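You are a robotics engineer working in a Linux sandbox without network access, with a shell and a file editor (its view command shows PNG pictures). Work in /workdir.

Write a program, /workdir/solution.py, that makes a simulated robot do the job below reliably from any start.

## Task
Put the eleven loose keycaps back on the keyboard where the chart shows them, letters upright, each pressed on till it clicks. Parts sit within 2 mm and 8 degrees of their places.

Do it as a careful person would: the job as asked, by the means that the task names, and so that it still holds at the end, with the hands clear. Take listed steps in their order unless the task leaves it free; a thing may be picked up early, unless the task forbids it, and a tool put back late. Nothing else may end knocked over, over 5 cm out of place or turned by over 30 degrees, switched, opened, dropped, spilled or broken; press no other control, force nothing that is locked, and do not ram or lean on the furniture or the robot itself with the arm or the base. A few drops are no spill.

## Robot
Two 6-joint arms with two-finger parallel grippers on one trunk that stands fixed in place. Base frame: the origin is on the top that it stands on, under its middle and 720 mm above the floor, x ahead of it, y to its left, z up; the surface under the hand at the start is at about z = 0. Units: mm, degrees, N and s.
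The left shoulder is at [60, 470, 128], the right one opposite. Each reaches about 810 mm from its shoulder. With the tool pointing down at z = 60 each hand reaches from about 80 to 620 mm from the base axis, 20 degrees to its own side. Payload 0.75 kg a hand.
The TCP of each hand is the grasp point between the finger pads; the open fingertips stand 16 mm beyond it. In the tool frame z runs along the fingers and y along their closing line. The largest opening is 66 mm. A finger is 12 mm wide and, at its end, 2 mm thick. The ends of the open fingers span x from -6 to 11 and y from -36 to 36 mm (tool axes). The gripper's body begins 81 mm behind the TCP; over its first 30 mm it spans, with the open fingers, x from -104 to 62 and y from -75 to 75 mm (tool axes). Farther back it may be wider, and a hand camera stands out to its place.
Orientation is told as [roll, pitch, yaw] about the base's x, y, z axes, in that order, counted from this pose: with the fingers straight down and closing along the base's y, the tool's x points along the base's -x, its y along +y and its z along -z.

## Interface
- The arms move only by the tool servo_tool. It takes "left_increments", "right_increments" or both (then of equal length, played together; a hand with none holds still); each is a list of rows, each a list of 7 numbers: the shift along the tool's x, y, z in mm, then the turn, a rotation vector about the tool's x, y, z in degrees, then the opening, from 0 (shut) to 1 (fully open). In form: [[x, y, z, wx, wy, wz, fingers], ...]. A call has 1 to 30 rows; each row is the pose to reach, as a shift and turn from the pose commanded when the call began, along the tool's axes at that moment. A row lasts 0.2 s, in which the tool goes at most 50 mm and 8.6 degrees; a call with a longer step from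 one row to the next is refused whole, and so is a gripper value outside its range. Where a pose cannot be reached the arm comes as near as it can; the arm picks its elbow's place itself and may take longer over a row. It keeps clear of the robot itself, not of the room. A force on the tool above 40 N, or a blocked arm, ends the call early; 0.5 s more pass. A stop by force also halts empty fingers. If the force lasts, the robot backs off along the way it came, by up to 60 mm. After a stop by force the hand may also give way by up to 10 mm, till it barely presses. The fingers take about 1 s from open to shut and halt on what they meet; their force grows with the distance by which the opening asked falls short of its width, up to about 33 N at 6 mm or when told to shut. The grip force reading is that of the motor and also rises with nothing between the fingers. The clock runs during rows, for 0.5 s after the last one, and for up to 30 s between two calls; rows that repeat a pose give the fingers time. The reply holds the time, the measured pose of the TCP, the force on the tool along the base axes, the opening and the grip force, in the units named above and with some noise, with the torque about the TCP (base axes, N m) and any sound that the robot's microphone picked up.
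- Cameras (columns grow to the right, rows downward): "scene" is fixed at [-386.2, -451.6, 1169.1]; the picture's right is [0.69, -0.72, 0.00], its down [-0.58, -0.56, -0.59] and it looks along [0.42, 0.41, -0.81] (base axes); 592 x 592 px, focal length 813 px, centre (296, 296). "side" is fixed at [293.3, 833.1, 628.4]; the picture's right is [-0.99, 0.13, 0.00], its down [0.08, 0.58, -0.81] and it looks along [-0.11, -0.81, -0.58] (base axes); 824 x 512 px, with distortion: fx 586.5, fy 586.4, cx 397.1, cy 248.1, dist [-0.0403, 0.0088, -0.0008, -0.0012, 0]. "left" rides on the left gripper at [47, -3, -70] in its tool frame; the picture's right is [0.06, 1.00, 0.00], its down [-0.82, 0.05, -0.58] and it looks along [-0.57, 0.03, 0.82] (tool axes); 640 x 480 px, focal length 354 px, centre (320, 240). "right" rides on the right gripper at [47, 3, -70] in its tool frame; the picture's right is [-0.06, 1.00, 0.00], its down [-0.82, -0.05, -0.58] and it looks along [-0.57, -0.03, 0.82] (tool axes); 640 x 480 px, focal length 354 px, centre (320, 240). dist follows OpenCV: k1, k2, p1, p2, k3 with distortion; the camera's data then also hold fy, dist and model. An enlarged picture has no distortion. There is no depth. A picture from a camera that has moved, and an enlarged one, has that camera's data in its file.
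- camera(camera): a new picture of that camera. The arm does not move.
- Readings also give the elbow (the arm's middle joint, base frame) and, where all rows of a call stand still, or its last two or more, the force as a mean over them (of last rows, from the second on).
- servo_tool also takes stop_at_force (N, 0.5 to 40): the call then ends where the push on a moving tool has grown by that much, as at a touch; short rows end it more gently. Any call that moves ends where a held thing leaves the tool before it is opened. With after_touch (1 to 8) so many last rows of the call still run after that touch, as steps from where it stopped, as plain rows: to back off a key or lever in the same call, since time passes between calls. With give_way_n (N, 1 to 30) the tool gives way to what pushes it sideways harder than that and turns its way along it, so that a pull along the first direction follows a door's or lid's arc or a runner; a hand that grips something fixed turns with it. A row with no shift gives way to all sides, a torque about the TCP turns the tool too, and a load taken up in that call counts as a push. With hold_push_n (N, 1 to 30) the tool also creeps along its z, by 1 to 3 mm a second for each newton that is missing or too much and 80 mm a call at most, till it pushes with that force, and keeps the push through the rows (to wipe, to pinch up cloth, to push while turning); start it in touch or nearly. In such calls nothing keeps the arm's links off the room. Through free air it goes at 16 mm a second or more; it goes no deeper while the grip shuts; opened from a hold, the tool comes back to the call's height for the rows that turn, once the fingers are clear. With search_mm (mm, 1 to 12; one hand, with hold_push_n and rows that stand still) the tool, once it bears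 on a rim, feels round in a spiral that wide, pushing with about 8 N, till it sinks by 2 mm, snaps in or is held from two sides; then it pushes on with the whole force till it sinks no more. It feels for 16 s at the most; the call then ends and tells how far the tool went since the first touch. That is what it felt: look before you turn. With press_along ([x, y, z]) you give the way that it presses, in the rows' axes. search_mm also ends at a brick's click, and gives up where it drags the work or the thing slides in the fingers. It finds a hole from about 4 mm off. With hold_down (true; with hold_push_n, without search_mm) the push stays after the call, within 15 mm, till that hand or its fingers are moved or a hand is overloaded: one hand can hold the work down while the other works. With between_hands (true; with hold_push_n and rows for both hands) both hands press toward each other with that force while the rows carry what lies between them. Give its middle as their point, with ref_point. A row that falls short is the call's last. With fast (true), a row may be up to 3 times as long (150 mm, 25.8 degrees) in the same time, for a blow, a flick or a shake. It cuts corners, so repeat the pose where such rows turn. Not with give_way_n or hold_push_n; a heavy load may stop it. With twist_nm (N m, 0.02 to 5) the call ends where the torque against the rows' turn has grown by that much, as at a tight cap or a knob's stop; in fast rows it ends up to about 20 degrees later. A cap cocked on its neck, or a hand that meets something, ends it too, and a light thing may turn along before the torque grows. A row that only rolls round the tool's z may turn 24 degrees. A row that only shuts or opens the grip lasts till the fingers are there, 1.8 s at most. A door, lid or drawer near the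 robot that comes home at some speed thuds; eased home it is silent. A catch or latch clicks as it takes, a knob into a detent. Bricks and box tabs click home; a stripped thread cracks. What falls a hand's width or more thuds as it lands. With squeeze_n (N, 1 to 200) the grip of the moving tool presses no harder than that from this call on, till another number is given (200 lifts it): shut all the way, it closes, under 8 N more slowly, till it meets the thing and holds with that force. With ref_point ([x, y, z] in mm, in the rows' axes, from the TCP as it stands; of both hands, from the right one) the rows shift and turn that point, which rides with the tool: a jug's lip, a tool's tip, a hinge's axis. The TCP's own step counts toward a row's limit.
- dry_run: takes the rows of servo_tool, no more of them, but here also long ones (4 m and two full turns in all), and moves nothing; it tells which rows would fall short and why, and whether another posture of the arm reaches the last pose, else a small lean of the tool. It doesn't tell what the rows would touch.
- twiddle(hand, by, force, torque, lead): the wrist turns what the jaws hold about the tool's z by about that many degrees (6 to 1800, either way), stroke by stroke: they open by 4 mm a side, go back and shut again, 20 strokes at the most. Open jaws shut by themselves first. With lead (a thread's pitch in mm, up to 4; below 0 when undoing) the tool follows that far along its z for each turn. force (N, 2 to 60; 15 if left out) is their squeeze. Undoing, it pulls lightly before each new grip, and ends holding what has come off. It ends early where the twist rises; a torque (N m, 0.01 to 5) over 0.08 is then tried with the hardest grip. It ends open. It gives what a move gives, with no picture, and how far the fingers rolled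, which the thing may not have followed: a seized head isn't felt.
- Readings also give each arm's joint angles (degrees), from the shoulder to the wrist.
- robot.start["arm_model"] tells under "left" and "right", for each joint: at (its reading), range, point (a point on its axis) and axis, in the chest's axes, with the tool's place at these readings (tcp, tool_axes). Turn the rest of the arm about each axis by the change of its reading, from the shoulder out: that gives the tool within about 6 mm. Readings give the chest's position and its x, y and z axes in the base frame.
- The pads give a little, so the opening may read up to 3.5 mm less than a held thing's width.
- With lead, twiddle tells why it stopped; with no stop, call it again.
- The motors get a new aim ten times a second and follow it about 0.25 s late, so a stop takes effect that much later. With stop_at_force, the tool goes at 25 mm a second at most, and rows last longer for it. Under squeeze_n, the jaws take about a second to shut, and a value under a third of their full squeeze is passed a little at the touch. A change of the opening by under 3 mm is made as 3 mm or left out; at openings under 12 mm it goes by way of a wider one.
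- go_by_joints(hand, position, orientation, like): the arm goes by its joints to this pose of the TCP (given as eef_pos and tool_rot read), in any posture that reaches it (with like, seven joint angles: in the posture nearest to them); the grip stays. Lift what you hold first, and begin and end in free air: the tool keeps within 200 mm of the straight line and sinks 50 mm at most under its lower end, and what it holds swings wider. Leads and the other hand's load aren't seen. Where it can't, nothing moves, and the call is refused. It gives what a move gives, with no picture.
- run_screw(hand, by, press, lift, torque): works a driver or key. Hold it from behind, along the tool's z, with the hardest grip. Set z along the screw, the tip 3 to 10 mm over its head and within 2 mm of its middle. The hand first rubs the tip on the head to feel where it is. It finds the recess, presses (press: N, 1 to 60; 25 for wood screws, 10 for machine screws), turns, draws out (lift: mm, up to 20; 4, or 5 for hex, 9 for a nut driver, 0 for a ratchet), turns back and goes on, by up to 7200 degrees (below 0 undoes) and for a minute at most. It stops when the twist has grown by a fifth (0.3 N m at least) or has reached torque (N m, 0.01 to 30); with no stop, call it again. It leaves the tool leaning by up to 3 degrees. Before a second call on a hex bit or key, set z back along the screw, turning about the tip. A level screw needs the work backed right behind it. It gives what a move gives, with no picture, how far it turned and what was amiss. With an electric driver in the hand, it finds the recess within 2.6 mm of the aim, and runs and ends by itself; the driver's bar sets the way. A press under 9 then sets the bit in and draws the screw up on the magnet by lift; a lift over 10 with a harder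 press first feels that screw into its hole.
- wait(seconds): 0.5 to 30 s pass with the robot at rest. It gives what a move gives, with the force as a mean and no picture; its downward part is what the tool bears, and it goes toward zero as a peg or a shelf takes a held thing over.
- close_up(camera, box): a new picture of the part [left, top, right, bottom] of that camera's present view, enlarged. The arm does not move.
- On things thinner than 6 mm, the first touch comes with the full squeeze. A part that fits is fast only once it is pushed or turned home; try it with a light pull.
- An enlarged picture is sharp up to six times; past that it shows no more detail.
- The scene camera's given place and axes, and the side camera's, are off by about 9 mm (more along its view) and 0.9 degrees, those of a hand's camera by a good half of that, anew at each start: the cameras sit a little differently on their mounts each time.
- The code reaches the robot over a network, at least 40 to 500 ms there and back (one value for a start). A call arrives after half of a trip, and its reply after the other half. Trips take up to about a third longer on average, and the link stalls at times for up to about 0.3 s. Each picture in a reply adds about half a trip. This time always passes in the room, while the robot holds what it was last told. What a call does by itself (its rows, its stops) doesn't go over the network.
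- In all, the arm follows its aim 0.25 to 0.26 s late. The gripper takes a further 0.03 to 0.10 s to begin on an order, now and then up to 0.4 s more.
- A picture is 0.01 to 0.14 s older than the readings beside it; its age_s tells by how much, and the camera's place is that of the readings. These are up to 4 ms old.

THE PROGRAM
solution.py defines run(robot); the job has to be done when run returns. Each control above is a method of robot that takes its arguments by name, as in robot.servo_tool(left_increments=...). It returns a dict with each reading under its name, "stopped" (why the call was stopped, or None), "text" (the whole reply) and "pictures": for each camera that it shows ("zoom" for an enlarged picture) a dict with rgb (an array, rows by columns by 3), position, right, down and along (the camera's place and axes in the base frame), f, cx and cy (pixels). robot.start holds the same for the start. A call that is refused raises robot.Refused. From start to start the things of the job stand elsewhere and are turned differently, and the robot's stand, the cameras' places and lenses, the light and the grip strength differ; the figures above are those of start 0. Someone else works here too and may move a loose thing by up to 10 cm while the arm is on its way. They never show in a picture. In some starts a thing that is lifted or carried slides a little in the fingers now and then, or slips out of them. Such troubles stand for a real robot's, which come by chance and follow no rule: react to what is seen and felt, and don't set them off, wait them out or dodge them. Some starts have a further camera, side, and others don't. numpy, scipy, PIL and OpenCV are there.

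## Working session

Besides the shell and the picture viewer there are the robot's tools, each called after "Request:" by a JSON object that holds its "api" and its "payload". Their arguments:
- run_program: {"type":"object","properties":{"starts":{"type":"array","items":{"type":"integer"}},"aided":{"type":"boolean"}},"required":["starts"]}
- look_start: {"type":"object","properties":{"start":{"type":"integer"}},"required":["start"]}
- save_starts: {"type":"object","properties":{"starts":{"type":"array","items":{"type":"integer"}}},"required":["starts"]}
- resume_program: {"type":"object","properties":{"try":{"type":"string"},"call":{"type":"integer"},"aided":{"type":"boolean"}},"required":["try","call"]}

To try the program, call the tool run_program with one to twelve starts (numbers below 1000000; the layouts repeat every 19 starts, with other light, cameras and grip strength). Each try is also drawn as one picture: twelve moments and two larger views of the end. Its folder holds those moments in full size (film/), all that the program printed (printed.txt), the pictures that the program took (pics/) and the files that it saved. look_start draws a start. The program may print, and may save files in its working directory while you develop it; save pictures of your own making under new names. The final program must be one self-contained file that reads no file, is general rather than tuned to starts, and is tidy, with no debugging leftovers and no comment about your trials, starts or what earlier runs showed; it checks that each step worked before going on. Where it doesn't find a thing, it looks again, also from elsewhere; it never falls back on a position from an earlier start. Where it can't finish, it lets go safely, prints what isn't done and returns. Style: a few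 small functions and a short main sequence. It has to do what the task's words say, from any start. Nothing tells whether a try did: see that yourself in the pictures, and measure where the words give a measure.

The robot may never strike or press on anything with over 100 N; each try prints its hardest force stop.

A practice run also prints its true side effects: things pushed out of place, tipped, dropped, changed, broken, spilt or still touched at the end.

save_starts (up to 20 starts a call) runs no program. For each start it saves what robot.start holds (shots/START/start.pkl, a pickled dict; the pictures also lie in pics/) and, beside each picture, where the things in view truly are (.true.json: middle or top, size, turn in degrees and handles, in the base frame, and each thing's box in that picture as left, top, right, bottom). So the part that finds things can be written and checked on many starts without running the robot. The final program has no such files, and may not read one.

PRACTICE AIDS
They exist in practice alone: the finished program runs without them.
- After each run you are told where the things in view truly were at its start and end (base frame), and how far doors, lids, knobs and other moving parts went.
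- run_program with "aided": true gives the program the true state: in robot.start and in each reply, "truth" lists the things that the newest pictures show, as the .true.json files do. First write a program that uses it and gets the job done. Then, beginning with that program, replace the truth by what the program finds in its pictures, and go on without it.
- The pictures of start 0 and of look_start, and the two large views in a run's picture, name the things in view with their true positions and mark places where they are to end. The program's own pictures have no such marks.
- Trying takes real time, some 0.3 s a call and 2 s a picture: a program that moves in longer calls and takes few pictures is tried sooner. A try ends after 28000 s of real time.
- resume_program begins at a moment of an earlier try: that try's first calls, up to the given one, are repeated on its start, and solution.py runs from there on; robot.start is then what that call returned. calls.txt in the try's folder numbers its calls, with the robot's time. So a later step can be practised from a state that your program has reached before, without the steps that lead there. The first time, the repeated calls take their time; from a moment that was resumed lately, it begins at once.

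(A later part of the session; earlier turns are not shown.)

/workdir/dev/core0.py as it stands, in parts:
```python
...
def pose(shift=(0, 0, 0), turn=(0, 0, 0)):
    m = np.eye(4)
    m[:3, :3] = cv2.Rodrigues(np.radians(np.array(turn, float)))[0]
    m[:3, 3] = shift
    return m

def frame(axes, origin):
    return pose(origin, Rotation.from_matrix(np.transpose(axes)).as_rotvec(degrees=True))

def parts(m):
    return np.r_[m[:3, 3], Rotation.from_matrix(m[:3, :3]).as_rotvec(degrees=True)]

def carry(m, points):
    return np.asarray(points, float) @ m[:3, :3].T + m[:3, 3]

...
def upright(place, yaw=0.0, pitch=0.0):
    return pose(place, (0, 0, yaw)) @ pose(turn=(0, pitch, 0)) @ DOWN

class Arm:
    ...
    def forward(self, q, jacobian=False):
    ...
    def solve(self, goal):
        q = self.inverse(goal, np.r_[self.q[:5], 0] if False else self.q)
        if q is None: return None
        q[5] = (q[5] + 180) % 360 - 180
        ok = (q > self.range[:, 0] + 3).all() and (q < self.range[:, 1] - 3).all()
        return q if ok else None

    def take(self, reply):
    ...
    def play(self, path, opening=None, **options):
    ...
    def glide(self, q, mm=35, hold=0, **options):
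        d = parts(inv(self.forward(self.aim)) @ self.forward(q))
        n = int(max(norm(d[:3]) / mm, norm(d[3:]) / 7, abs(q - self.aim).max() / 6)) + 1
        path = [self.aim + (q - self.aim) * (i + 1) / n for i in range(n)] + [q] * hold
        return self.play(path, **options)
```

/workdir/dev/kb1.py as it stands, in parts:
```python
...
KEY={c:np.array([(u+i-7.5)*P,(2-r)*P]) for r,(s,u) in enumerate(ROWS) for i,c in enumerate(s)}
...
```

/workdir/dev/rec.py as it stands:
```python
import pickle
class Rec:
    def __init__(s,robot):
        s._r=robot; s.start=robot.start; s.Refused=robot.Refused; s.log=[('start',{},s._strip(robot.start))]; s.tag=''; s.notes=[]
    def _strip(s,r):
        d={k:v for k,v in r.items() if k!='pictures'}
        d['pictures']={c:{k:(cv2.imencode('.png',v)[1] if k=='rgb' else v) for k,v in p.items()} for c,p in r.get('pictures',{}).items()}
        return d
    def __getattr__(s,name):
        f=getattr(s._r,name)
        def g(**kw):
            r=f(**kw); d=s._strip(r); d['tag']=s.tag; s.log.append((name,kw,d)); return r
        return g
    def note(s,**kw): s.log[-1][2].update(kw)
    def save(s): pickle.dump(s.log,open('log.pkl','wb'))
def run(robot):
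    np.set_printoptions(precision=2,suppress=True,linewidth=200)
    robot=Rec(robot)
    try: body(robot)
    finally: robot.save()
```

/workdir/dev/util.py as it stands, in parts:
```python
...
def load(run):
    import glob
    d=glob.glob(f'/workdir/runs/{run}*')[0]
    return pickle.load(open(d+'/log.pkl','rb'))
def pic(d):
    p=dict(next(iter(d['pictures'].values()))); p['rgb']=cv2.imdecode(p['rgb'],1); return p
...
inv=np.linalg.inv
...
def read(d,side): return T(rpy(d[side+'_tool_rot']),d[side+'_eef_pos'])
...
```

```bash
cd /workdir/dev; cat > vis0.py <<'EOF'
PITCH = 19.05
KEY_TOP, SLIDER_TOP = 31.77, 22.0
LEGEND = np.array([-1.35, 1.35])
GRID = np.array([[first + i - 7.5, 2 - row] for row, (first, n) in enumerate([(1.5, 10), (2, 10), (2.25, 9), (2.75, 7)]) for i in range(n)])

class View:
    def __init__(self, picture, camera=None):
        self.rgb = picture["rgb"].astype(np.float32)
        self.grey = self.rgb.mean(2)
        self.f, self.centre = picture["f"], np.array([picture["cx"], picture["cy"]]) - 0.5
        self.camera = frame([picture[k] for k in ("right", "down", "along")], picture["position"]) if camera is None else camera

    def project(self, thing, points):
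        p = carry(inv(self.camera) @ thing, points)
        return p[..., :2] / np.maximum(p[..., 2:], 1) * self.f + self.centre

    def onto(self, thing, pixels, z):
        cam = inv(thing) @ self.camera
        rays = np.c_[(np.reshape(pixels, (-1, 2)) - self.centre) / self.f, np.ones(np.size(pixels) // 2)] @ cam[:3, :3].T
        return cam[:3, 3] + rays * ((z - cam[2, 3]) / np.minimum(rays[:, 2], -1e-3))[:, None]

def legends(view, size):
    """Dark marks on a light ground: for each, its pixels and their darkness."""
    grey = cv2.GaussianBlur(view.grey, (0, 0), 0.6)
    ground = cv2.morphologyEx(grey, cv2.MORPH_CLOSE, np.ones((size, size)))
    ink = 1 - grey / np.maximum(ground, 1)
    count, labels, stats, _ = cv2.connectedComponentsWithStats(((ink > 0.22) & (ground > 70)).astype(np.uint8))
    found = []
    for i in range(1, count):
        x, y, w, h, area = stats[i]
        if area < 8 or max(w, h) > 6 * size or min(x, y, grey.shape[1] - x - w, grey.shape[0] - y - h) < 3:
            continue
        box = np.s_[y - 3:y + h + 3, x - 3:x + w + 3]
        near = cv2.dilate((labels[box] == i).astype(np.uint8), np.ones((3, 3)))
        rim = grey[box][cv2.dilate(near, np.ones((3, 3))) > near]
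        if rim.min() > 0.6 * np.median(rim):
            found.append((np.argwhere(near)[:, ::-1] + (x - 3, y - 3), np.maximum(ink[box][near > 0] - 0.08, 0)))
    return found

def sliders(view):
    rgb = cv2.GaussianBlur(view.rgb, (0, 0), 0.7)
    red = rgb[..., 0] - rgb[..., 1:].mean(2)
    count, labels, stats, centres = cv2.connectedComponentsWithStats(((red > 25) & (red > 0.48 * rgb[..., 0])).astype(np.uint8))
    return [(centres[i], stats[i, 4]) for i in range(1, count) if 10 < stats[i, 4] < 5000]
EOF
cat > c1.py <<'EOF'
import util,pickle,sys
exec(open('core0.py').read()); exec(open('vis0.py').read())
import kb1
out,off,zt=pickle.load(open('/tmp/ba.pkl','rb'))
G=np.array([np.r_[kb1.KEY[c]+o,zt] for c,o in off.items()]); V=np.array([np.r_[kb1.KEY[c],22] for c in kb1.VAC]); ALL=np.r_[G,V]
def refine(view,kb,X,uv):
    s=least_squares(lambda v:(view.project(kb@pose(v[:3],v[3:]),X)-uv).ravel(),np.zeros(6),loss='soft_l1',f_scale=.3)
    return kb@pose(s.x[:3],s.x[3:]),s
def register(view,kb):
    gl=np.array([w@p/w.sum() for p,w in legends(view,7)]).reshape(-1,2); rd=np.array([c for c,a in sliders(view)]).reshape(-1,2)
    A=view.onto(kb,gl,zt)[:,:2]; B=view.onto(kb,rd,22)[:,:2]; hyp=[]
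    ka=abs(A).max(1)<200; kr=abs(B).max(1)<200; gl,A,rd,B=gl[ka],A[ka],rd[kr],B[kr]
    for a in range(-9,10,3):
      for sc in (.9,.95,1,1.05,1.1):
        R=pose(turn=(0,0,a))[:2,:2]*sc
        D=np.r_[(G[:,None,:2]-A@R.T).reshape(-1,2),(V[:,None,:2]-B@R.T).reshape(-1,2)]; D=D[norm(D,axis=1)<70]
        if len(D)==0: continue
        sc_=np.exp(-((D[:,None]-D)**2).sum(2)/12).sum(1); hyp.append((sc_.max(),R,D[sc_.argmax()]))
    best=None
    for _,R,t in sorted(hyp,key=lambda h:-h[0])[:3]:
        k=kb; da=norm(G[:,None,:2]-A@R.T-t,axis=2); db=norm(V[:,None,:2]-B@R.T-t,axis=2)
        for tol in (5,4,2.5,1.5):
            ia=da.min(1)<tol; ib=(db.min(1)<tol) if len(B) else np.zeros(11,bool)
            X=np.r_[G[ia],V[ib]]; uv=np.r_[gl[da.argmin(1)[ia]],rd[db.argmin(1)[ib]] if len(B) else np.zeros((0,2))]
            if len(X)<6: break
            k,s=refine(view,k,X,uv); da=norm(G[:,None]-view.onto(k,gl,zt),axis=2); db=norm(V[:,None]-view.onto(k,rd,22),axis=2)
        else:
            if best is None or len(X)>len(best[1]): best=(k,X,uv,np.abs(s.fun).mean(),ia.sum())
    return best
class FR: pass
if __name__=='__main__':
  for run in sys.argv[1:]:
    L=util.load(run); r=FR(); r.start=L[0][2]; c=[t for t in r.start['truth'] if t['name']=='keyboard'][0]['centre']; kb=pose([c[0],c[1],0],(0,0,-90)); data={}
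    for side in('left','right'):
        arm=Arm(r,side); data[side]=[]
        for n,k,d in L:
            if d.get('tag')!=side: continue
            if n=='servo_tool': arm.take(d); aim=d.get('aim')
            if n=='camera':
                v=View(util.pic(d)); b=register(v,kb)
                if b and b[4]>=10 and b[3]<.4: data[side].append(dict(q=arm.q,aim=aim,cam=v.camera,true=kb@inv(b[0])@v.camera,X=b[1],uv=b[2],f=v.f,res=b[3]))
        print(run,side,len(data[side]),[len(x['X']) for x in data[side]],np.mean([x['res'] for x in data[side]]))
    pickle.dump((r.start,kb,data),open(f'/tmp/cal_{run}.pkl','wb'))
EOF
time python3 c1.py 004_start5 004_start6 004_start17
cat > c2.py <<'EOF'
from c1 import *
for run in ('004_start5','004_start6','004_start17'):
    st,kb,data=pickle.load(open(f'/tmp/cal_{run}.pkl','rb')); r=FR(); r.start=st
    for side in data:
        arm=Arm(r,side); D=data[side]; m0=inv(arm.forward(D[0]['q']))@D[0]['cam']
        def res(v,mode):
            out=[]
            for d in D:
                q=d['q']+np.r_[v[:5],0]
                if mode>=2:
                    M,J=arm.forward(d['q'],True); q=q+np.r_[0,v[11]*(J[2,1]+7)/8,v[12]*(J[2,2]+5)/5,0,0,0]
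                if mode>=3: q=q+v[13:19]*np.tanh((d['aim']-d['q']+[0,.8,.6,0,0,0])/[.1,.4,.4,.1,.2,.2])
                B=pose(v[19:22],np.r_[v[22:24],0]) if mode>=1 else np.eye(4)
                out.append(parts(inv(d['true'])@B@arm.forward(q)@m0@pose(v[5:8],v[8:11]))*[1,1,1,4,4,4])
            return np.r_[np.concatenate(out),v*0.01]
        for mode in range(4):
            s=least_squares(res,np.zeros(24),args=(mode,),loss='soft_l1'); e=s.fun[:-24].reshape(-1,6)/[1,1,1,4,4,4]; v=s.x
            print(run[4:],side,mode,'rms',e.std(0),'dq',v[:5],'cam',v[5:11],*((v[19:],) if mode==1 else (v[11:13],) if mode==2 else (v[13:19],) if mode==3 else ()))
EOF
python3 c2.py
```

```text
004_start5 left 15 [24, 34, 19, 32, 36, 31, 36, 35, 36, 33, 35, 13, 36, 21, 30] 0.12020705287920683
004_start5 right 15 [20, 27, 29, 22, 29, 20, 16, 17, 24, 30, 15, 13, 26, 23, 34] 0.1338962995048896
004_start6 left 19 [26, 23, 35, 20, 31, 19, 32, 29, 14, 36, 28, 25, 33, 31, 30, 29, 27, 36, 30] 0.12274758416699927
004_start6 right 14 [25, 12, 15, 27, 24, 36, 27, 19, 23, 28, 10, 22, 25, 27] 0.09199315638165982
004_start17 left 12 [34, 29, 35, 29, 36, 36, 36, 31, 36, 34, 25, 30] 0.11489246987166064
004_start17 right 12 [34, 30, 19, 32, 30, 18, 31, 14, 30, 26, 16, 28] 0.1386790905227577
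start5 left 0 rms [0.78 1.1  0.68 0.21 0.23 0.16] dq [-1.43  0.02  0.73  3.19  0.2 ] cam [-2.52 -3.81 17.14  0.47  1.91 -2.64]
start5 left 1 rms [0.63 1.01 0.52 0.22 0.23 0.13] dq [-1.61 -0.28  0.68  3.06 -0.04] cam [ -2.47 -29.8   53.92   0.42   1.79  -2.49] [-0.48  1.14 44.09  0.43  0.48]
start5 left 2 rms [0.64 1.02 0.62 0.19 0.21 0.13] dq [-1.6  -0.31  1.23  3.05 -0.59] cam [ -2.52 -27.05  50.09   0.38   1.78  -2.47] [0.47 5.01]
start5 left 3 rms [0.67 1.01 0.54 0.19 0.22 0.13] dq [-1.6  -0.25  1.18  3.04 -0.63] cam [ -2.59 -27.99  51.51   0.37   1.78  -2.47] [-0.02 -0.02 -0.    0.08 -0.01 -0.  ]
start5 right 0 rms [0.72 0.5  1.24 0.11 0.18 0.08] dq [-0.31  0.79  0.21 -0.69  1.28] cam [  4.25   2.37 -14.24   0.6    0.75  -0.67]
start5 right 1 rms [0.56 0.38 0.7  0.07 0.16 0.09] dq [ 0.03  0.66  0.18 -0.46  2.37] cam [  4.96  10.44 -25.87   0.67   0.55  -0.36] [  7.74   2.79 -18.71   0.66  -0.72]
start5 right 2 rms [0.55 0.51 0.67 0.06 0.13 0.07] dq [ 0.08  0.41  0.34 -0.53  2.59] cam [  4.95  14.34 -31.41   0.7    0.57  -0.31] [-0.23  3.12]
start5 right 3 rms [0.55 0.52 0.63 0.06 0.12 0.07] dq [ 0.04  0.42  0.43 -0.55  2.51] cam [  4.96  13.97 -30.95   0.71   0.61  -0.33] [-0.01 -0.02 -0.08  0.01 -0.01  0.03]
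start6 left 0 rms [2.88 0.99 1.29 0.14 0.19 0.12] dq [ 3.35  0.39 -0.48 -5.41 -2.22] cam [-2.88 -8.8  -6.91  0.15 -0.45 -0.38]
start6 left 1 rms [0.47 0.62 0.48 0.11 0.1  0.07] dq [ 1.29  0.43 -0.3  -4.64 -2.95] cam [  1.28 -13.76   0.2    0.19  -1.62   1.19] [-11.87  -2.95   6.37   0.62  -0.5 ]
start6 left 2 rms [0.47 0.62 0.48 0.11 0.1  0.07] dq [ 1.29  0.43 -0.27 -4.64 -2.97] cam [  1.28 -13.75   0.19   0.19  -1.62   1.19] [0.01 0.27]
start6 left 3 rms [0.47 0.6  0.41 0.12 0.1  0.06] dq [ 1.35  0.39 -0.58 -4.6  -2.73] cam [  1.22 -19.57   8.36   0.19  -1.59   1.16] [-0.02 -0.07 -0.02  0.   -0.02 -0.04]
start6 right 0 rms [0.76 0.68 1.03 0.19 0.13 0.05] dq [ 0.04  0.35  0.28 -1.5   0.12] cam [ -1.87   2.33 -11.44   0.16  -1.95   3.21]
start6 right 1 rms [0.57 0.64 0.58 0.13 0.12 0.06] dq [ 0.57 -0.73 -0.21 -2.18  1.11] cam [ -1.14   3.42 -13.44   0.09  -2.23   3.58] [ 0.14  1.29 -9.37 -0.22  0.92]
start6 right 2 rms [0.59 0.63 0.57 0.13 0.12 0.06] dq [ 0.52 -0.62 -0.07 -2.09  0.86] cam [-1.2   0.01 -8.55  0.08 -2.22  3.55] [0.24 0.37]
start6 right 3 rms [0.52 0.56 0.41 0.16 0.09 0.06] dq [ 0.55 -0.48 -0.3  -2.    1.02] cam [ -1.13 -13.81  11.16   0.08  -2.24   3.57] [ 0.01 -0.22 -0.07  0.01 -0.04 -0.04]
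start17 left 0 rms [0.46 0.75 0.75 0.1  0.13 0.09] dq [-1.92 -0.87  0.49  4.7   0.05] cam [ 1.19 -1.22  5.29  0.11 -1.29  1.79]
start17 left 1 rms [0.38 0.54 0.19 0.11 0.1  0.08] dq [-1.59 -1.21  0.34  3.98 -0.11] cam [ 0.59 -9.16 16.7   0.02 -1.09  1.61] [-3.09  1.32 16.25  0.06  1.03]
start17 left 2 rms [0.36 0.49 0.28 0.1  0.1  0.07] dq [-1.54 -1.28  0.15  3.99  0.23] cam [ 0.64 -4.84 10.4   0.07 -1.05  1.54] [-0.57 -4.16]
start17 left 3 rms [0.36 0.51 0.25 0.1  0.09 0.07] dq [-1.55 -1.26  0.35  3.98  0.13] cam [ 0.63 -4.69 10.21  0.06 -1.06  1.55] [-0.01  0.01 -0.02 -0.04 -0.01  0.  ]
start17 right 0 rms [1.06 1.24 1.18 0.1  0.1  0.12] dq [ 0.79 -1.09 -0.46 -0.11 -1.02] cam [ 3.68 -3.1  11.83 -0.02 -0.17  0.21]
start17 right 1 rms [0.48 0.54 0.75 0.15 0.13 0.1 ] dq [-0.23  0.19 -0.66 -1.05 -2.09] cam [  2.05  18.32 -18.6   -0.02   0.42  -0.82] [-16.48   4.51 -21.65   0.59   0.85]
start17 right 2 rms [0.43 0.5  0.88 0.13 0.12 0.1 ] dq [-0.25  0.3  -0.54 -0.93 -2.6 ] cam [  2.1   17.64 -17.58  -0.07   0.4   -0.84] [0.82 0.25]
start17 right 3 rms [0.36 0.46 0.83 0.12 0.12 0.11] dq [-0.32  0.34 -0.59 -0.94 -2.52] cam [  2.01  20.71 -21.72  -0.07   0.44  -0.89] [ 0.03  0.01  0.05 -0.02  0.09 -0.01]
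real	0m49.237s
user	0m48.561s
sys	0m0.944s
```

```bash
cd /workdir/dev; cat > vis1.py <<'EOF'
def ring(half, radius, z):
    angle = np.radians(np.add.outer([0, 90, 180, 270], np.linspace(0, 90, 4))).ravel()
    corner = np.repeat([[1, 1], [-1, 1], [-1, -1], [1, -1]], 4, axis=0) * (half - radius)
    return np.c_[corner + radius * np.c_[np.cos(angle), np.sin(angle)], np.full(16, z)]

CAP_HEIGHT = 9.5
CAP = np.r_[ring(9.1, 1.0, 0), ring(7.3, 1.55, 9.15)]
FINGER = np.array([[14.1, 24.8, -34], [5.03, 1.44, 16], [5.03, -0.12, 16], [-5.03, -0.12, 16], [-22.5, 4.7, -34]])

def fingers(gap):
    return [(FINGER + [0, gap / 2, 0]) * [1, side, 1] for side in (1, -1)]

def strew(corners, step):
    """Points along a line of 3-D corners, and the way the line runs at each."""
    run = np.diff(corners, axis=0)
    ends = np.r_[0, np.cumsum(norm(run, axis=1))]
    at = np.arange(step / 2, ends[-1], step)
    leg = np.searchsorted(ends, at) - 1
    way = run[leg] / norm(run[leg], axis=1)[:, None]
    return corners[leg] + way * (at - ends[leg])[:, None], way

def cap_outline(view, cap):
    hull = cv2.convexHull(view.project(cap, CAP).astype(np.float32), returnPoints=False)[:, 0]
    return strew(CAP[np.r_[hull, hull[0]]], 0.5)

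def finger_outline(gap):
    lines = [strew(f[::side], 0.7) for f, side in zip(fingers(gap), (1, -1))]
    points, ways = map(np.concatenate, zip(*lines))
    return points[points[:, 2] > -2], ways[points[:, 2] > -2]

def normals(view, thing, points, ways):
    pixels = view.project(thing, points)
    along = view.project(thing, points + 0.1 * ways) - pixels
    return pixels, along[:, ::-1] * [1, -1] / norm(along, axis=1)[:, None]

def find_edges(view, pixels, across, reach):
    steps = np.arange(-reach - 2, reach + 2.01, 0.5)
    x, y = (pixels[:, None] + steps[:, None] * across[:, None]).transpose(2, 0, 1)
    colours = np.stack([map_coordinates(view.smooth[..., c], [y, x], order=1, mode="nearest") for c in range(3)], -1)
    change = norm(np.diff(colours, axis=1), axis=2)
    middle = steps[1:] - 0.25
    peak = (change * np.exp(-0.5 * (middle / (reach + 1)) ** 2))[:, 4:-4].argmax(1) + 4
    top = change[np.arange(len(peak)), peak]
    weight = np.maximum(change - top[:, None] / 2, 0) * (abs(middle - middle[peak][:, None]) < 3)
    return weight @ middle / (weight.sum(1) + 1e-9), top * 2

def fit_outline(view, guess, outline, slack, reaches, hidden=None):
    thing, change = guess, np.zeros(6)
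    for reach in reaches:
        points, ways = outline(thing)
        pixels, across = normals(view, thing, points, ways)
        seen = ((pixels > 3) & (pixels < np.array(view.grey.shape[::-1]) - 4)).all(1)
        if hidden is not None:
            seen[seen] = ~hidden[pixels[seen, 1].astype(int), pixels[seen, 0].astype(int)]
        points, pixels, across = points[seen], pixels[seen], across[seen]
        if len(points) < 20:
            return guess, 0.0
        offset, strength = find_edges(view, pixels, across, reach)
        weight = np.clip(strength / 12, 0, 1)
        edges = pixels + across * offset[:, None]
        miss = lambda v: ((view.project(guess @ pose(v[:3], v[3:]), points) - edges) * across).sum(1)
        change = least_squares(lambda v: np.r_[miss(v) * weight, 2 * v / slack], change, loss="soft_l1" , f_scale=max(0.5, reach / 6)).x
        thing = guess @ pose(change[:3], change[3:])
    return thing, np.mean((abs(miss(change)) < 1.2) & (strength > 4))

def best_shift(view, thing, points, ways, reach):
    """The shift in pixels, up to reach, that lays an outline best on the picture's edges."""
    pixels, across = normals(view, thing, points, ways)
    pad = int(reach) + 1
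    gx, gy = (np.pad(g, ((pad, pad), (pad, pad), (0, 0))) for g in view.slopes)
    score = np.zeros((2 * pad + 1, 2 * pad + 1), np.float32)
    for (x, y), (nx, ny) in zip(np.round(pixels).astype(int), across):
        if 0 <= x < view.grey.shape[1] and 0 <= y < view.grey.shape[0]:
            box = np.s_[y:y + 2 * pad + 1, x:x + 2 * pad + 1]
            score += np.sqrt(abs(gx[box] * nx + gy[box] * ny).sum(2))
    y, x = np.unravel_index(score.argmax(), score.shape)
    return np.array([x, y]) - pad, score.max() / len(pixels)
EOF
python3 - <<'EOF'
s=open('/workdir/dev/vis0.py').read()
s=s.replace("        self.grey = self.rgb.mean(2)\n","""        self.grey = self.rgb.mean(2)
        self.smooth = cv2.GaussianBlur(self.rgb, (0, 0), 0.8)
        self.slopes = np.gradient(cv2.GaussianBlur(self.rgb, (0, 0), 1.5), axis=(1, 0))
""")
open('/workdir/dev/vis0.py','w').write(s)
EOF
cat > m1.py <<'EOF'
def find_mount(view, tool, gap):
    """tool: where the tool is said to be in the view's frame; returns tool<-camera."""
    points, ways = finger_outline(gap)
    tips, seen = [], []
    for side in (1, -1):
        own = points[:, 1] * side > 0
        tips.append([0, side * gap / 2, 16])
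        seen.append(view.project(tool, tips[-1]) + best_shift(view, tool, points[own][::2], ways[own][::2], 60)[0])
    shift = least_squares(lambda v: (view.project(tool @ pose(v), tips) - seen).ravel(), np.zeros(3)).x
    tool, quality = fit_outline(view, tool @ pose(shift), lambda _: (points, ways), [9, 9, 9, 0.4, 0.2, 0.4], [6, 4, 2, 2])
    return inv(tool) @ view.camera, quality
EOF
cat > t1.py <<'EOF'
import util,pickle,sys,time
for f in ('core0','vis0','vis1','m1'): exec(open(f+'.py').read())
class FR: pass
for run in ('004_start5','004_start6','004_start17'):
    L=util.load(run); r=FR(); r.start=L[0][2]
    for side in('left','right'):
        arm=Arm(r,side); out=[]
        for n,k,d in L:
            if d.get('tag')!=side: continue
            if n=='servo_tool': arm.take(d)
            if n=='camera' and len(out)<8:
                v=View(util.pic(d)); m,qual=find_mount(v,arm.read,66); out.append(np.r_[m[:3,3],parts(m@inv(inv(arm.read)@v.camera))[3:],qual])
        out=np.array(out); print(run,side,np.median(out,0),out.std(0),out[:,-1])
EOF
time python3 t1.py
```

```text
004_start5 left [ 53.93   0.58 -68.94   0.02   0.01  -0.03   0.59] [11.74  8.11 42.32  0.46  0.21  0.69  0.32] [0.99 0.47 0.57 0.32 0.61 1.   0.99 0.09]
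004_start5 right [ 52.13   9.2  -82.08  -0.01  -0.     0.02   0.4 ] [15.51  7.04 23.07  0.43  0.06  2.68  0.34] [0.48 0.31 0.99 0.14 0.17 0.48 0.08 1.  ]
004_start6 left [ 58.44  -7.06 -90.34   0.02   0.01   0.07   0.55] [11.34  7.67 12.17  0.14  0.03  2.29  0.27] [1.   0.31 0.36 0.65 0.61 0.49 0.24 1.  ]
004_start6 right [ 48.23  -1.09 -73.88  -0.04   0.06   0.73   0.98] [0.93 0.83 3.53 0.02 0.04 0.22 0.31] [0.05 0.98 0.96 1.   0.98 1.   0.83 1.  ]
004_start17 left [ 57.97  -0.3  -75.17  -0.05   0.     0.17   0.5 ] [ 9.91  6.13 11.58  0.11  0.08  0.85  0.36] [1.   0.48 0.96 0.19 0.52 0.17 1.   0.12]
004_start17 right [ 41.42   6.46 -62.25   0.     0.     0.04   0.21] [ 8.2   6.17 20.52  0.06  0.01  0.98  0.27] [0.1  0.31 0.92 0.09 0.3  0.46 0.12 0.09]
real	0m10.767s
user	0m9.403s
sys	0m1.422s
```

```bash
cd /workdir/dev; python3 - <<'EOF'
s=open('vis1.py').read()
i=s.index('def best_shift')
s=s[:i]+'''def best_shift(view, thing, points, ways, reach, sign):
    """The shift in pixels, up to reach, that lays an outline best on the picture's edges."""
    pixels, across = normals(view, thing, points, ways)
    pad = int(reach) + 1
    gx, gy = (np.pad(g, pad) for g in view.slopes)
    score = np.zeros((2 * pad + 1, 2 * pad + 1), np.float32)
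    for (x, y), (nx, ny) in zip(np.round(pixels).astype(int), across * sign):
        if 0 <= x < view.grey.shape[1] and 0 <= y < view.grey.shape[0]:
            box = np.s_[y:y + 2 * pad + 1, x:x + 2 * pad + 1]
            slope = gx[box] * nx + gy[box] * ny
            score += np.maximum(slope, -0.6 * slope) / (np.hypot(gx[box], gy[box]) + 0.025)
    y, x = np.unravel_index(score.argmax(), score.shape)
    return np.array([x, y]) - pad, score.max() / len(pixels)
'''
s=s.replace("return points[points[:, 2] > -2], ways[points[:, 2] > -2]","return points[points[:, 2] > -12], ways[points[:, 2] > -12]")
open('vis1.py','w').write(s)
s=open('vis0.py').read()
s=s.replace("np.gradient(cv2.GaussianBlur(self.rgb, (0, 0), 1.5), axis=(1, 0))","np.gradient(cv2.GaussianBlur(np.log(self.grey + 20), (0, 0), 1.5), axis=(1, 0))")
open('vis0.py','w').write(s)
s=open('m1.py').read()
s=s.replace("ways[own][::2], 60)","ways[own][::2], 60, SIGN)")
open('m1.py','w').write(s)
EOF
cat > t2.py <<'EOF'
import util,pickle,sys,time
for f in ('core0','vis0','vis1','m1'): exec(open(f+'.py').read())
class FR: pass
for SIGN in (1,-1):
  out=[]
  for s in range(19):
    r=FR(); r.start=pickle.load(open(f'../shots/{s}/start.pkl','rb'))
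    for side in('left','right'):
        arm=Arm(r,side); v=View(r.start['pictures'][side]); m,qual=find_mount(v,arm.read,66); out.append(np.r_[m[:3,3]-(inv(arm.read)@v.camera)[:3,3],qual])
  out=np.array(out); print(SIGN,out[:,3]); print(out[out[:,3]>.9,:3].std(0),abs(out[out[:,3]>.9,:3]).max(0),out[out[:,3]>.9,:3].mean(0))
pts,w=finger_outline(66); px,ac=normals(v,arm.read,pts,w); print(px[0],ac[0],px[-1],ac[-1])
EOF
time python3 t2.py
```

```text
1 [0.99 0.99 0.99 0.95 0.99 0.64 0.95 0.93 0.94 0.01 0.15 0.95 0.96 0.64 0.9  0.6  0.31 0.13 0.99 1.   0.95 0.09 0.16 0.19 0.93 0.07 0.94 0.03 0.99 0.38 0.93 1.   0.09 0.13 0.28
 0.33 0.75 0.98]
[3.32 4.12 6.58] [ 8.77  7.72 16.17] [ 0.09  0.   -2.76]
-1 [0.99 0.99 0.99 0.95 0.99 0.64 0.95 0.93 0.94 0.03 0.94 0.95 0.96 0.88 0.9  0.6  0.91 0.1  0.99 1.   0.95 0.09 0.08 0.17 0.92 0.91 0.94 1.   0.99 0.59 0.93 1.   0.96 0.97 0.97
 0.95 0.75 0.98]
[4.5  3.67 7.88] [10.77  7.72 21.11] [-1.9   0.28 -0.71]
[569.58 213.69] [-0.29  0.96] [ 79.34 237.16] [0.38 0.93]
real	0m11.197s
user	0m10.608s
sys	0m0.764s
```

```bash
cd /workdir/dev; cat > m1.py <<'EOF'
def slide(view, thing, point, pixels, nearer=0.0):
    """The thing moved so that its point shows so many pixels farther on, and lies nearer to the camera."""
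    p = carry(inv(view.camera) @ thing, point)
    goal = np.r_[p[:2] / p[2] + np.asarray(pixels) / view.f, 1] * (p[2] - nearer)
    return pose(view.camera[:3, :3] @ (goal - p)) @ thing

def find_mount(view, tool, gap):
    """tool: where the tool is said to be in the view's frame; returns tool<-camera."""
    points, ways = finger_outline(gap)
    tries = [slide(view, tool, [0, 0, 16], (0, 0), nearer) for nearer in np.arange(-30, 30, 2.0)]
    found = [best_shift(view, t, points[::4], ways[::4], 70, -1) for t in tries]
    best = np.argmax([score for _, score in found])
    tool = slide(view, tries[best], [0, 0, 16], found[best][0])
    tool, quality = fit_outline(view, tool, lambda _: (points, ways), [9, 9, 9, 0.4, 0.2, 0.4], [7, 4, 2, 2])
    return inv(tool) @ view.camera, quality
EOF
sed -i 's/for SIGN in (1,-1)/for SIGN in (-1,)/' t2.py; time python3 t2.py; time python3 t1.py
```

```text
-1 [0.99 0.99 0.99 0.95 0.99 0.98 0.95 0.93 0.94 0.98 0.94 0.95 0.96 0.65 0.9  1.   0.91 0.97 0.99 1.   0.95 0.98 0.95 0.96 0.92 0.91 0.94 1.   0.99 0.98 0.93 1.   0.96 0.97 0.97
 0.95 0.74 0.98]
[4.61 3.34 7.41] [10.77  7.72 21.11] [-3.01  0.21 -0.52]
[569.58 213.69] [-0.29  0.96] [ 79.34 237.16] [0.38 0.93]
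004_start5 left [ 37.53  -2.36 -49.66  -0.15   0.58  -0.07   0.99] [0.02 0.08 0.03 0.04 0.11 0.03 0.01] [0.98 0.97 1.   1.   0.98 0.99 0.96 0.99]
004_start5 right [ 49.95   9.11 -76.01  -0.25   0.65   0.48   1.  ] [0.12 0.12 0.07 0.1  0.07 0.05 0.03] [0.93 1.   1.   1.   0.98 1.   0.93 1.  ]
004_start6 left [ 54.    -4.58 -73.83   0.3    0.29  -0.11   0.99] [0.16 0.28 0.11 0.1  0.07 0.14 0.02] [1.   0.99 0.94 1.   0.95 0.99 1.   1.  ]
004_start6 right [ 47.73  -1.04 -74.28  -0.02   0.4    0.75   0.99] [1.25 1.8  3.65 0.15 0.08 0.65 0.05] [1.   0.87 0.98 1.   0.99 1.   0.87 1.  ]
004_start17 left [ 41.34  -3.4  -65.99  -0.24   0.43   0.3    0.99] [0.05 0.09 0.03 0.05 0.07 0.04 0.02] [1.   1.   0.95 0.98 1.   0.97 1.   0.98]
004_start17 right [ 38.87   4.55 -70.01   0.02   0.4   -0.44   0.98] [0.22 0.4  1.64 0.08 0.2  0.22 0.15] [0.54 0.93 0.77 1.   0.98 1.   0.98 0.98]
real	0m34.124s
user	0m34.012s
sys	0m0.281s

real	0m49.320s
user	0m48.670s
sys	0m0.519s
```

```bash
cd /workdir/dev; cat > leg.py <<'EOF'
def legends(view, size):
    """The outlines (pixels) of the dark marks that lie wholly on a light ground."""
    grey = cv2.GaussianBlur(view.grey, (0, 0), 0.6)
    ground = cv2.morphologyEx(grey, cv2.MORPH_CLOSE, np.ones((size, size)))
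    ink = 1 - grey / np.maximum(ground, 1)
    count, labels, stats, _ = cv2.connectedComponentsWithStats(((ink > 0.22) & (ground > 70)).astype(np.uint8))
    found = []
    for i in range(1, count):
        x, y, w, h, area = stats[i]
        if area < 8 or max(w, h) > 6 * size or min(x, y, grey.shape[1] - x - w, grey.shape[0] - y - h) < 3:
            continue
        box = np.s_[y - 3:y + h + 3, x - 3:x + w + 3]
        near = cv2.dilate((labels[box] == i).astype(np.uint8), np.ones((3, 3)))
        rim = grey[box][cv2.dilate(near, np.ones((3, 3))) > near]
        if rim.min() > 0.6 * np.median(rim):
            fine = cv2.resize(ink[box] * near, None, fx=5, fy=5, interpolation=cv2.INTER_CUBIC)
            hull = cv2.convexHull(cv2.findNonZero((fine > 0.45 * fine.max()).astype(np.uint8)))[:, 0]
            found.append((hull - 2) / 5 + (x - 3, y - 3))
    return found
EOF
cat > t3.py <<'EOF'
import util,pickle,sys,time,kb1
for f in ('core0','vis0','vis1','m1','leg'): exec(open(f+'.py').read())
out,off,zt=pickle.load(open('/tmp/ba.pkl','rb')); R={}
for p,M in out:
    v=View(p,inv(M))
    for h in legends(v,9 if p['f']<500 else 17):
        w=v.onto(np.eye(4),h,zt)[:,:2]; c=(w.min(0)+w.max(0))/2
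        k=min(kb1.KEY,key=lambda k:norm(kb1.KEY[k]+LEGEND-c))
        if norm(kb1.KEY[k]+LEGEND-c)<3: R.setdefault(k,[]).append(np.r_[c-kb1.KEY[k],np.ptp(w,axis=0)])
for k,a in sorted(R.items()): print(k,len(a),np.median(a,0),np.std(a,0)[:2])
EOF
python3 t3.py
```

```text
' 1 [-0.16  1.35  0.73  1.21] [0. 0.]
, 13 [-0.12  0.25  1.41  3.22] [0.04 0.04]
. 4 [-0.08  0.06  0.9   1.  ] [0.02 0.05]
/ 3 [-0.08  0.14  1.21  3.44] [0.02 0.04]
0 7 [-1.4   1.26  4.49  6.82] [0.03 0.01]
1 7 [-1.06  1.33  3.81  6.81] [0.07 0.08]
2 7 [-1.4   1.33  4.35  6.77] [0.29 1.13]
3 10 [-1.3   1.37  4.51  6.77] [0.03 0.09]
4 16 [-1.39  1.37  5.12  6.64] [0.06 0.06]
5 20 [-1.28  1.36  4.57  6.83] [0.04 0.07]
6 19 [-1.32  1.32  4.52  6.78] [0.03 0.07]
7 20 [-1.27  1.34  4.5   6.81] [0.1  0.08]
8 16 [-1.41  1.3   4.71  6.79] [0.02 0.03]
9 12 [-1.37  1.28  4.56  6.76] [0.02 0.04]
; 2 [-0.07  0.33  0.73  1.18] [0.   1.14]
B 10 [-2.69  1.1   1.33  1.42] [1.95 0.91]
C 4 [-0.68  1.9   1.33  1.69] [1.31 0.86]
D 18 [-1.22  1.46  5.78  6.59] [0.04 0.06]
F 3 [1.42 1.44 3.79 1.98] [0.56 0.28]
G 5 [-1.12  0.91  2.2   2.5 ] [1.78 1.08]
H 22 [-1.31  1.41  5.55  6.55] [0.04 0.04]
I 17 [-1.39  1.34  1.33  6.79] [0.02 0.03]
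J 21 [-1.53  1.43  4.47  6.85] [0.05 0.05]
K 2 [-1.1  -0.45  0.74  0.96] [0.97 0.  ]
L 11 [-1.09  1.37  4.97  6.81] [0.04 0.07]
M 13 [-1.31  1.45  5.73  5.7 ] [0.04 0.03]
N 21 [-1.4   1.45  5.53  6.6 ] [0.04 0.05]
O 10 [-1.37  1.33  6.08  6.24] [0.03 0.04]
S 13 [-1.46  1.49  5.54  6.8 ] [0.03 0.05]
T 21 [-1.32  1.41  5.79  6.8 ] [0.07 0.07]
U 19 [-1.28  1.31  5.71  6.66] [0.03 0.06]
V 23 [-1.31  1.47  6.18  6.88] [0.04 0.05]
W 13 [-1.39  1.42  6.27  4.72] [0.92 0.06]
X 14 [-1.36  1.49  5.83  6.88] [0.04 0.06]
Y 1 [-3.83  0.3   1.29  0.98] [0. 0.]
Z 11 [-1.34  1.52  5.41  6.89] [0.04 0.06]
[ 1 [-0.18  0.12  1.01  3.73] [0. 0.]
```

```bash
cd /workdir/dev; cat > x2.py <<'EOF'
def body(robot):
    a=Arm(robot,'left'); b=Arm(robot,'right'); b.glide(b.solve(upright([250,-400,260])))
    q0=a.solve(upright([330,60,90])); a.glide(q0,hold=2)
    def go(path,tag):
        robot.tag=tag; a.play(path); robot.note(aim=a.aim.copy(),q=a.q.copy(),path=np.array(path),F=a.force)
    def shake():
        go([q0+np.array([.6,1.6,1.6,.4,1,1])*s*(-1)**i for i,s in enumerate(np.repeat(np.linspace(1,0.1,10),1))]+[q0],'shake')
    for j,(st,n) in enumerate([(.05,12),(.1,18),(.1,16),(.05,8),(.1,10),(.1,10)]):
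        shake()
        for s in [1]*n+[-1]*(2*n)+[1]*n:
            q=a.aim.copy(); q[j]+=s*st; go([q],f'ramp{j}')
    for j,amps in enumerate([(.2,.3,.4,.5),(.6,.8,1.0,1.2,1.5),(.6,.8,1,1.3),(.1,.2,.3),(.3,.45,.6)]):
        shake(); off=a.aim-a.q
        for amp in amps:
            for s in (1,1,1,-1,-1,-1):
                c=a.aim.copy(); c[j]=a.q[j]+off[j]; p=c.copy(); p[j]+=s*amp; go([p,c],f'pulse{j}')
EOF
cat core0.py rec.py x2.py > ../solution.py
```

```text
(no output)
```

Request:
{"api": "run_program", "payload": {"starts": [1]}}

```text
start 1: the program ran to its end; ended at 462 s after 423 calls; force stops 0; side effects: none; picture: runs/005_start1/film.png
truly, at the start (base frame, mm): keycap middle [175.0, -102.0, 5.0], turned -60.0 degrees; keycap middle [282.0, 419.0, 5.0], turned 142.0 degrees; keycap middle [413.0, 371.0, 5.0], turned 9.0 degrees; keycap middle [348.0, -186.0, 5.0], turned -42.0 degrees; keycap middle [494.0, -303.0, 5.0], turned -3.0 degrees; keycap middle [441.0, 249.0, 5.0], turned 11.0 degrees; keycap middle [322.0, -257.0, 5.0], turned -75.0 degrees; keycap middle [217.0, 257.0, 5.0], turned 73.0 degrees; keycap middle [209.0, 52.0, 5.0], turned 176.0 degrees; keycap middle [410.0, -152.0, 5.0], turned -66.0 degrees; keycap middle [141.0, 12.0, 5.0], turned 68.0 degrees; keyboard middle [342.0, 40.0, 16.0], turned -90.0 degrees; layout chart middle [567.0, -17.0, 89.0], turned -95.0 degrees
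truly, at the end (base frame, mm): keycap middle [175.0, -102.0, 5.0], turned -60.0 degrees; keycap middle [282.0, 419.0, 5.0], turned 142.0 degrees; keycap middle [413.0, 371.0, 5.0], turned 9.0 degrees; keycap middle [348.0, -186.0, 5.0], turned -42.0 degrees; keycap middle [494.0, -303.0, 5.0], turned -3.0 degrees; keycap middle [441.0, 249.0, 5.0], turned 11.0 degrees; keycap middle [322.0, -257.0, 5.0], turned -75.0 degrees; keycap middle [217.0, 257.0, 5.0], turned 73.0 degrees; keycap middle [209.0, 52.0, 5.0], turned 176.0 degrees; keycap middle [410.0, -152.0, 5.0], turned -66.0 degrees; keycap middle [141.0, 12.0, 5.0], turned 68.0 degrees; keyboard middle [342.0, 40.0, 16.0], turned -90.0 degrees; layout chart middle [567.0, -17.0, 89.0], turned -95.0 degrees
```

```bash
cd /workdir/dev; cat > plot.py <<'EOF'
import cv2,numpy as np
COL=[(200,0,0),(0,0,220),(0,150,0),(160,0,160),(0,140,200),(90,90,90)]
def panel(series,title='',w=520,h=260,xs=None,line=True):
    im=np.full((h,w,3),255,np.uint8); allv=np.concatenate([np.ravel(s) for s in series]); lo,hi=allv.min(),allv.max(); hi+=1e-6
    X=[np.arange(len(s)) for s in series] if xs is None else xs; ax=np.concatenate(X); x0,x1=ax.min(),ax.max()+1e-6
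    for t in np.linspace(lo,hi,5):
        y=int(h-15-(t-lo)/(hi-lo)*(h-35)); cv2.line(im,(40,y),(w,y),(220,220,220)); cv2.putText(im,f'{t:.2f}',(0,y+4),0,.35,(0,0,0))
    for s,x,c in zip(series,X,COL*3):
        P=np.c_[45+(np.array(x)-x0)/(x1-x0)*(w-55),h-15-(np.array(s)-lo)/(hi-lo)*(h-35)].astype(np.int32)
        if line: cv2.polylines(im,[P],False,c)
        for p in P: cv2.circle(im,tuple(map(int,p)),2,c,-1)
    cv2.putText(im,f'{title}  x {x0:.1f}..{x1:.1f}',(50,12),0,.45,(0,0,0)); return im
def save(ps,cols=3,out='/tmp/a.png'):
    while len(ps)%cols: ps.append(np.full_like(ps[0],255))
    cv2.imwrite(out,np.vstack([np.hstack(ps[i:i+cols]) for i in range(0,len(ps),cols)]))
EOF
cat > j2.py <<'EOF'
from util import *; from plot import *
L=[d for n,k,d in load('005') if 'aim' in d]; ps=[]
for j in range(6):
    D=[d for d in L if d['tag']==f'ramp{j}']; a=np.array([d['aim'] for d in D]); q=np.array([d['q'] for d in D])
    ps.append(panel([a[:,j]-a[0,j],q[:,j]-a[0,j]],f'ramp {j}')); print(j,'others range',np.ptp(q,axis=0))
for j in range(5):
    idx=[i for i,d in enumerate(L) if d['tag']==f'pulse{j}']; print(j,np.array([L[i]['q'][j]-L[i-1]['q'][j] for i in idx]).reshape(-1,6).round(2).tolist())
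print(np.array([d['q']-d['aim'] for d in L if d['tag']=='shake']))
save(ps)
EOF
python3 j2.py
```

```text
0 others range [0.69 0.34 0.26 0.27 0.43 0.51]
1 others range [0.33 2.11 0.8  0.5  0.94 0.59]
2 others range [0.16 0.15 3.25 0.22 0.71 0.36]
3 others range [0.06 0.13 0.43 0.41 0.26 0.12]
4 others range [0.08 0.21 0.32 0.22 1.77 0.22]
5 others range [0.14 0.41 0.22 0.08 0.51 1.29]
0 [[-0.02, 0.0, -0.01, 0.01, -0.01, 0.0], [-0.01, -0.01, 0.01, -0.01, -0.01, -0.0], [-0.0, -0.0, 0.0, -0.17, -0.04, -0.06], [-0.05, -0.06, -0.0, -0.21, -0.1, -0.33]]
1 [[-0.01, -0.01, -0.01, -0.04, -0.02, -0.04], [-0.02, -0.03, -0.01, -0.03, -0.05, -0.05], [-0.02, -0.02, -0.01, -0.1, 0.0, -0.1], [-0.04, -0.0, 0.0, -0.39, -0.14, -0.06], [0.0, -0.02, 0.0, -0.59, -0.4, -0.53]]
2 [[0.09, 0.37, 0.69, 0.22, 0.05, 0.49], [0.71, 0.1, 0.11, 0.01, 0.0, 0.08], [0.63, 0.59, 0.56, 0.21, 0.3, -0.13], [0.76, 0.48, 0.71, -0.03, -0.08, 0.2]]
3 [[-0.0, -0.0, 0.02, -0.0, -0.0, -0.03], [0.31, -0.04, 0.0, 0.02, -0.0, 0.01], [0.23, -0.0, 0.0, 0.02, 0.01, 0.0]]
4 [[-0.01, -0.06, 0.01, -0.0, 0.0, -0.0], [0.18, -0.19, 0.01, -0.01, 0.0, -0.01], [0.22, 0.19, -0.0, -0.31, -0.1, 0.04]]
[[ 0.07  0.56  0.23 -0.01 -0.08 -0.05]
 [-0.17  0.33  0.31  0.01 -0.17 -0.17]
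 [ 0.16  0.1   0.3  -0.04 -0.19  0.1 ]
 [ 0.08  0.42  0.09 -0.17 -0.05  0.03]
 [ 0.13  0.52 -0.04 -0.17 -0.08  0.15]
 [-0.12  0.71 -0.05 -0.15  0.01  0.13]
 [ 0.12  0.64 -0.21 -0.11 -0.23  0.14]
 [ 0.06  0.67 -0.31 -0.13 -0.01  0.06]
 [ 0.07 -0.04 -0.41 -0.25  0.28  0.03]
 [ 0.15  0.53 -0.27 -0.14 -0.08  0.21]
 [ 0.13  0.32  0.18 -0.03 -0.12  0.13]]
```

View /tmp/a.png

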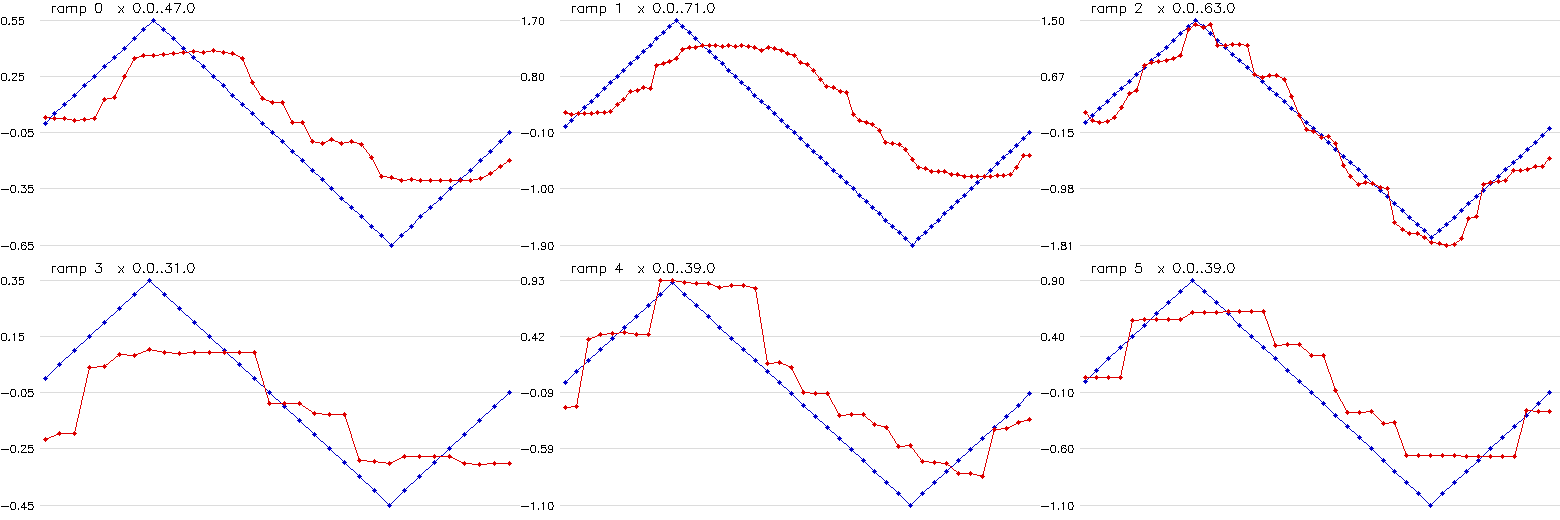

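```bash
cd /workdir/dev; cat > j3.py <<'EOF'
from util import *; from plot import *
L=[d for n,k,d in load('005') if 'aim' in d]; ps=[]
for j in range(6):
    D=[d for d in L if d['tag']==f'ramp{j}']; a=np.array([d['aim'] for d in D]); q=np.array([d['q'] for d in D])
    ps.append(panel([(q-a)[:,i] for i in range(6)],f'ramp {j} q-aim'))
for j in (1,4,5):
    D=[d for d in L if d['tag']==f'ramp{j}']
    ps.append(panel(list(np.array([d['F'] for d in D]).T),f'ramp {j} F'))
save(ps)
EOF
python3 j3.py
```

```text
(no output)
```

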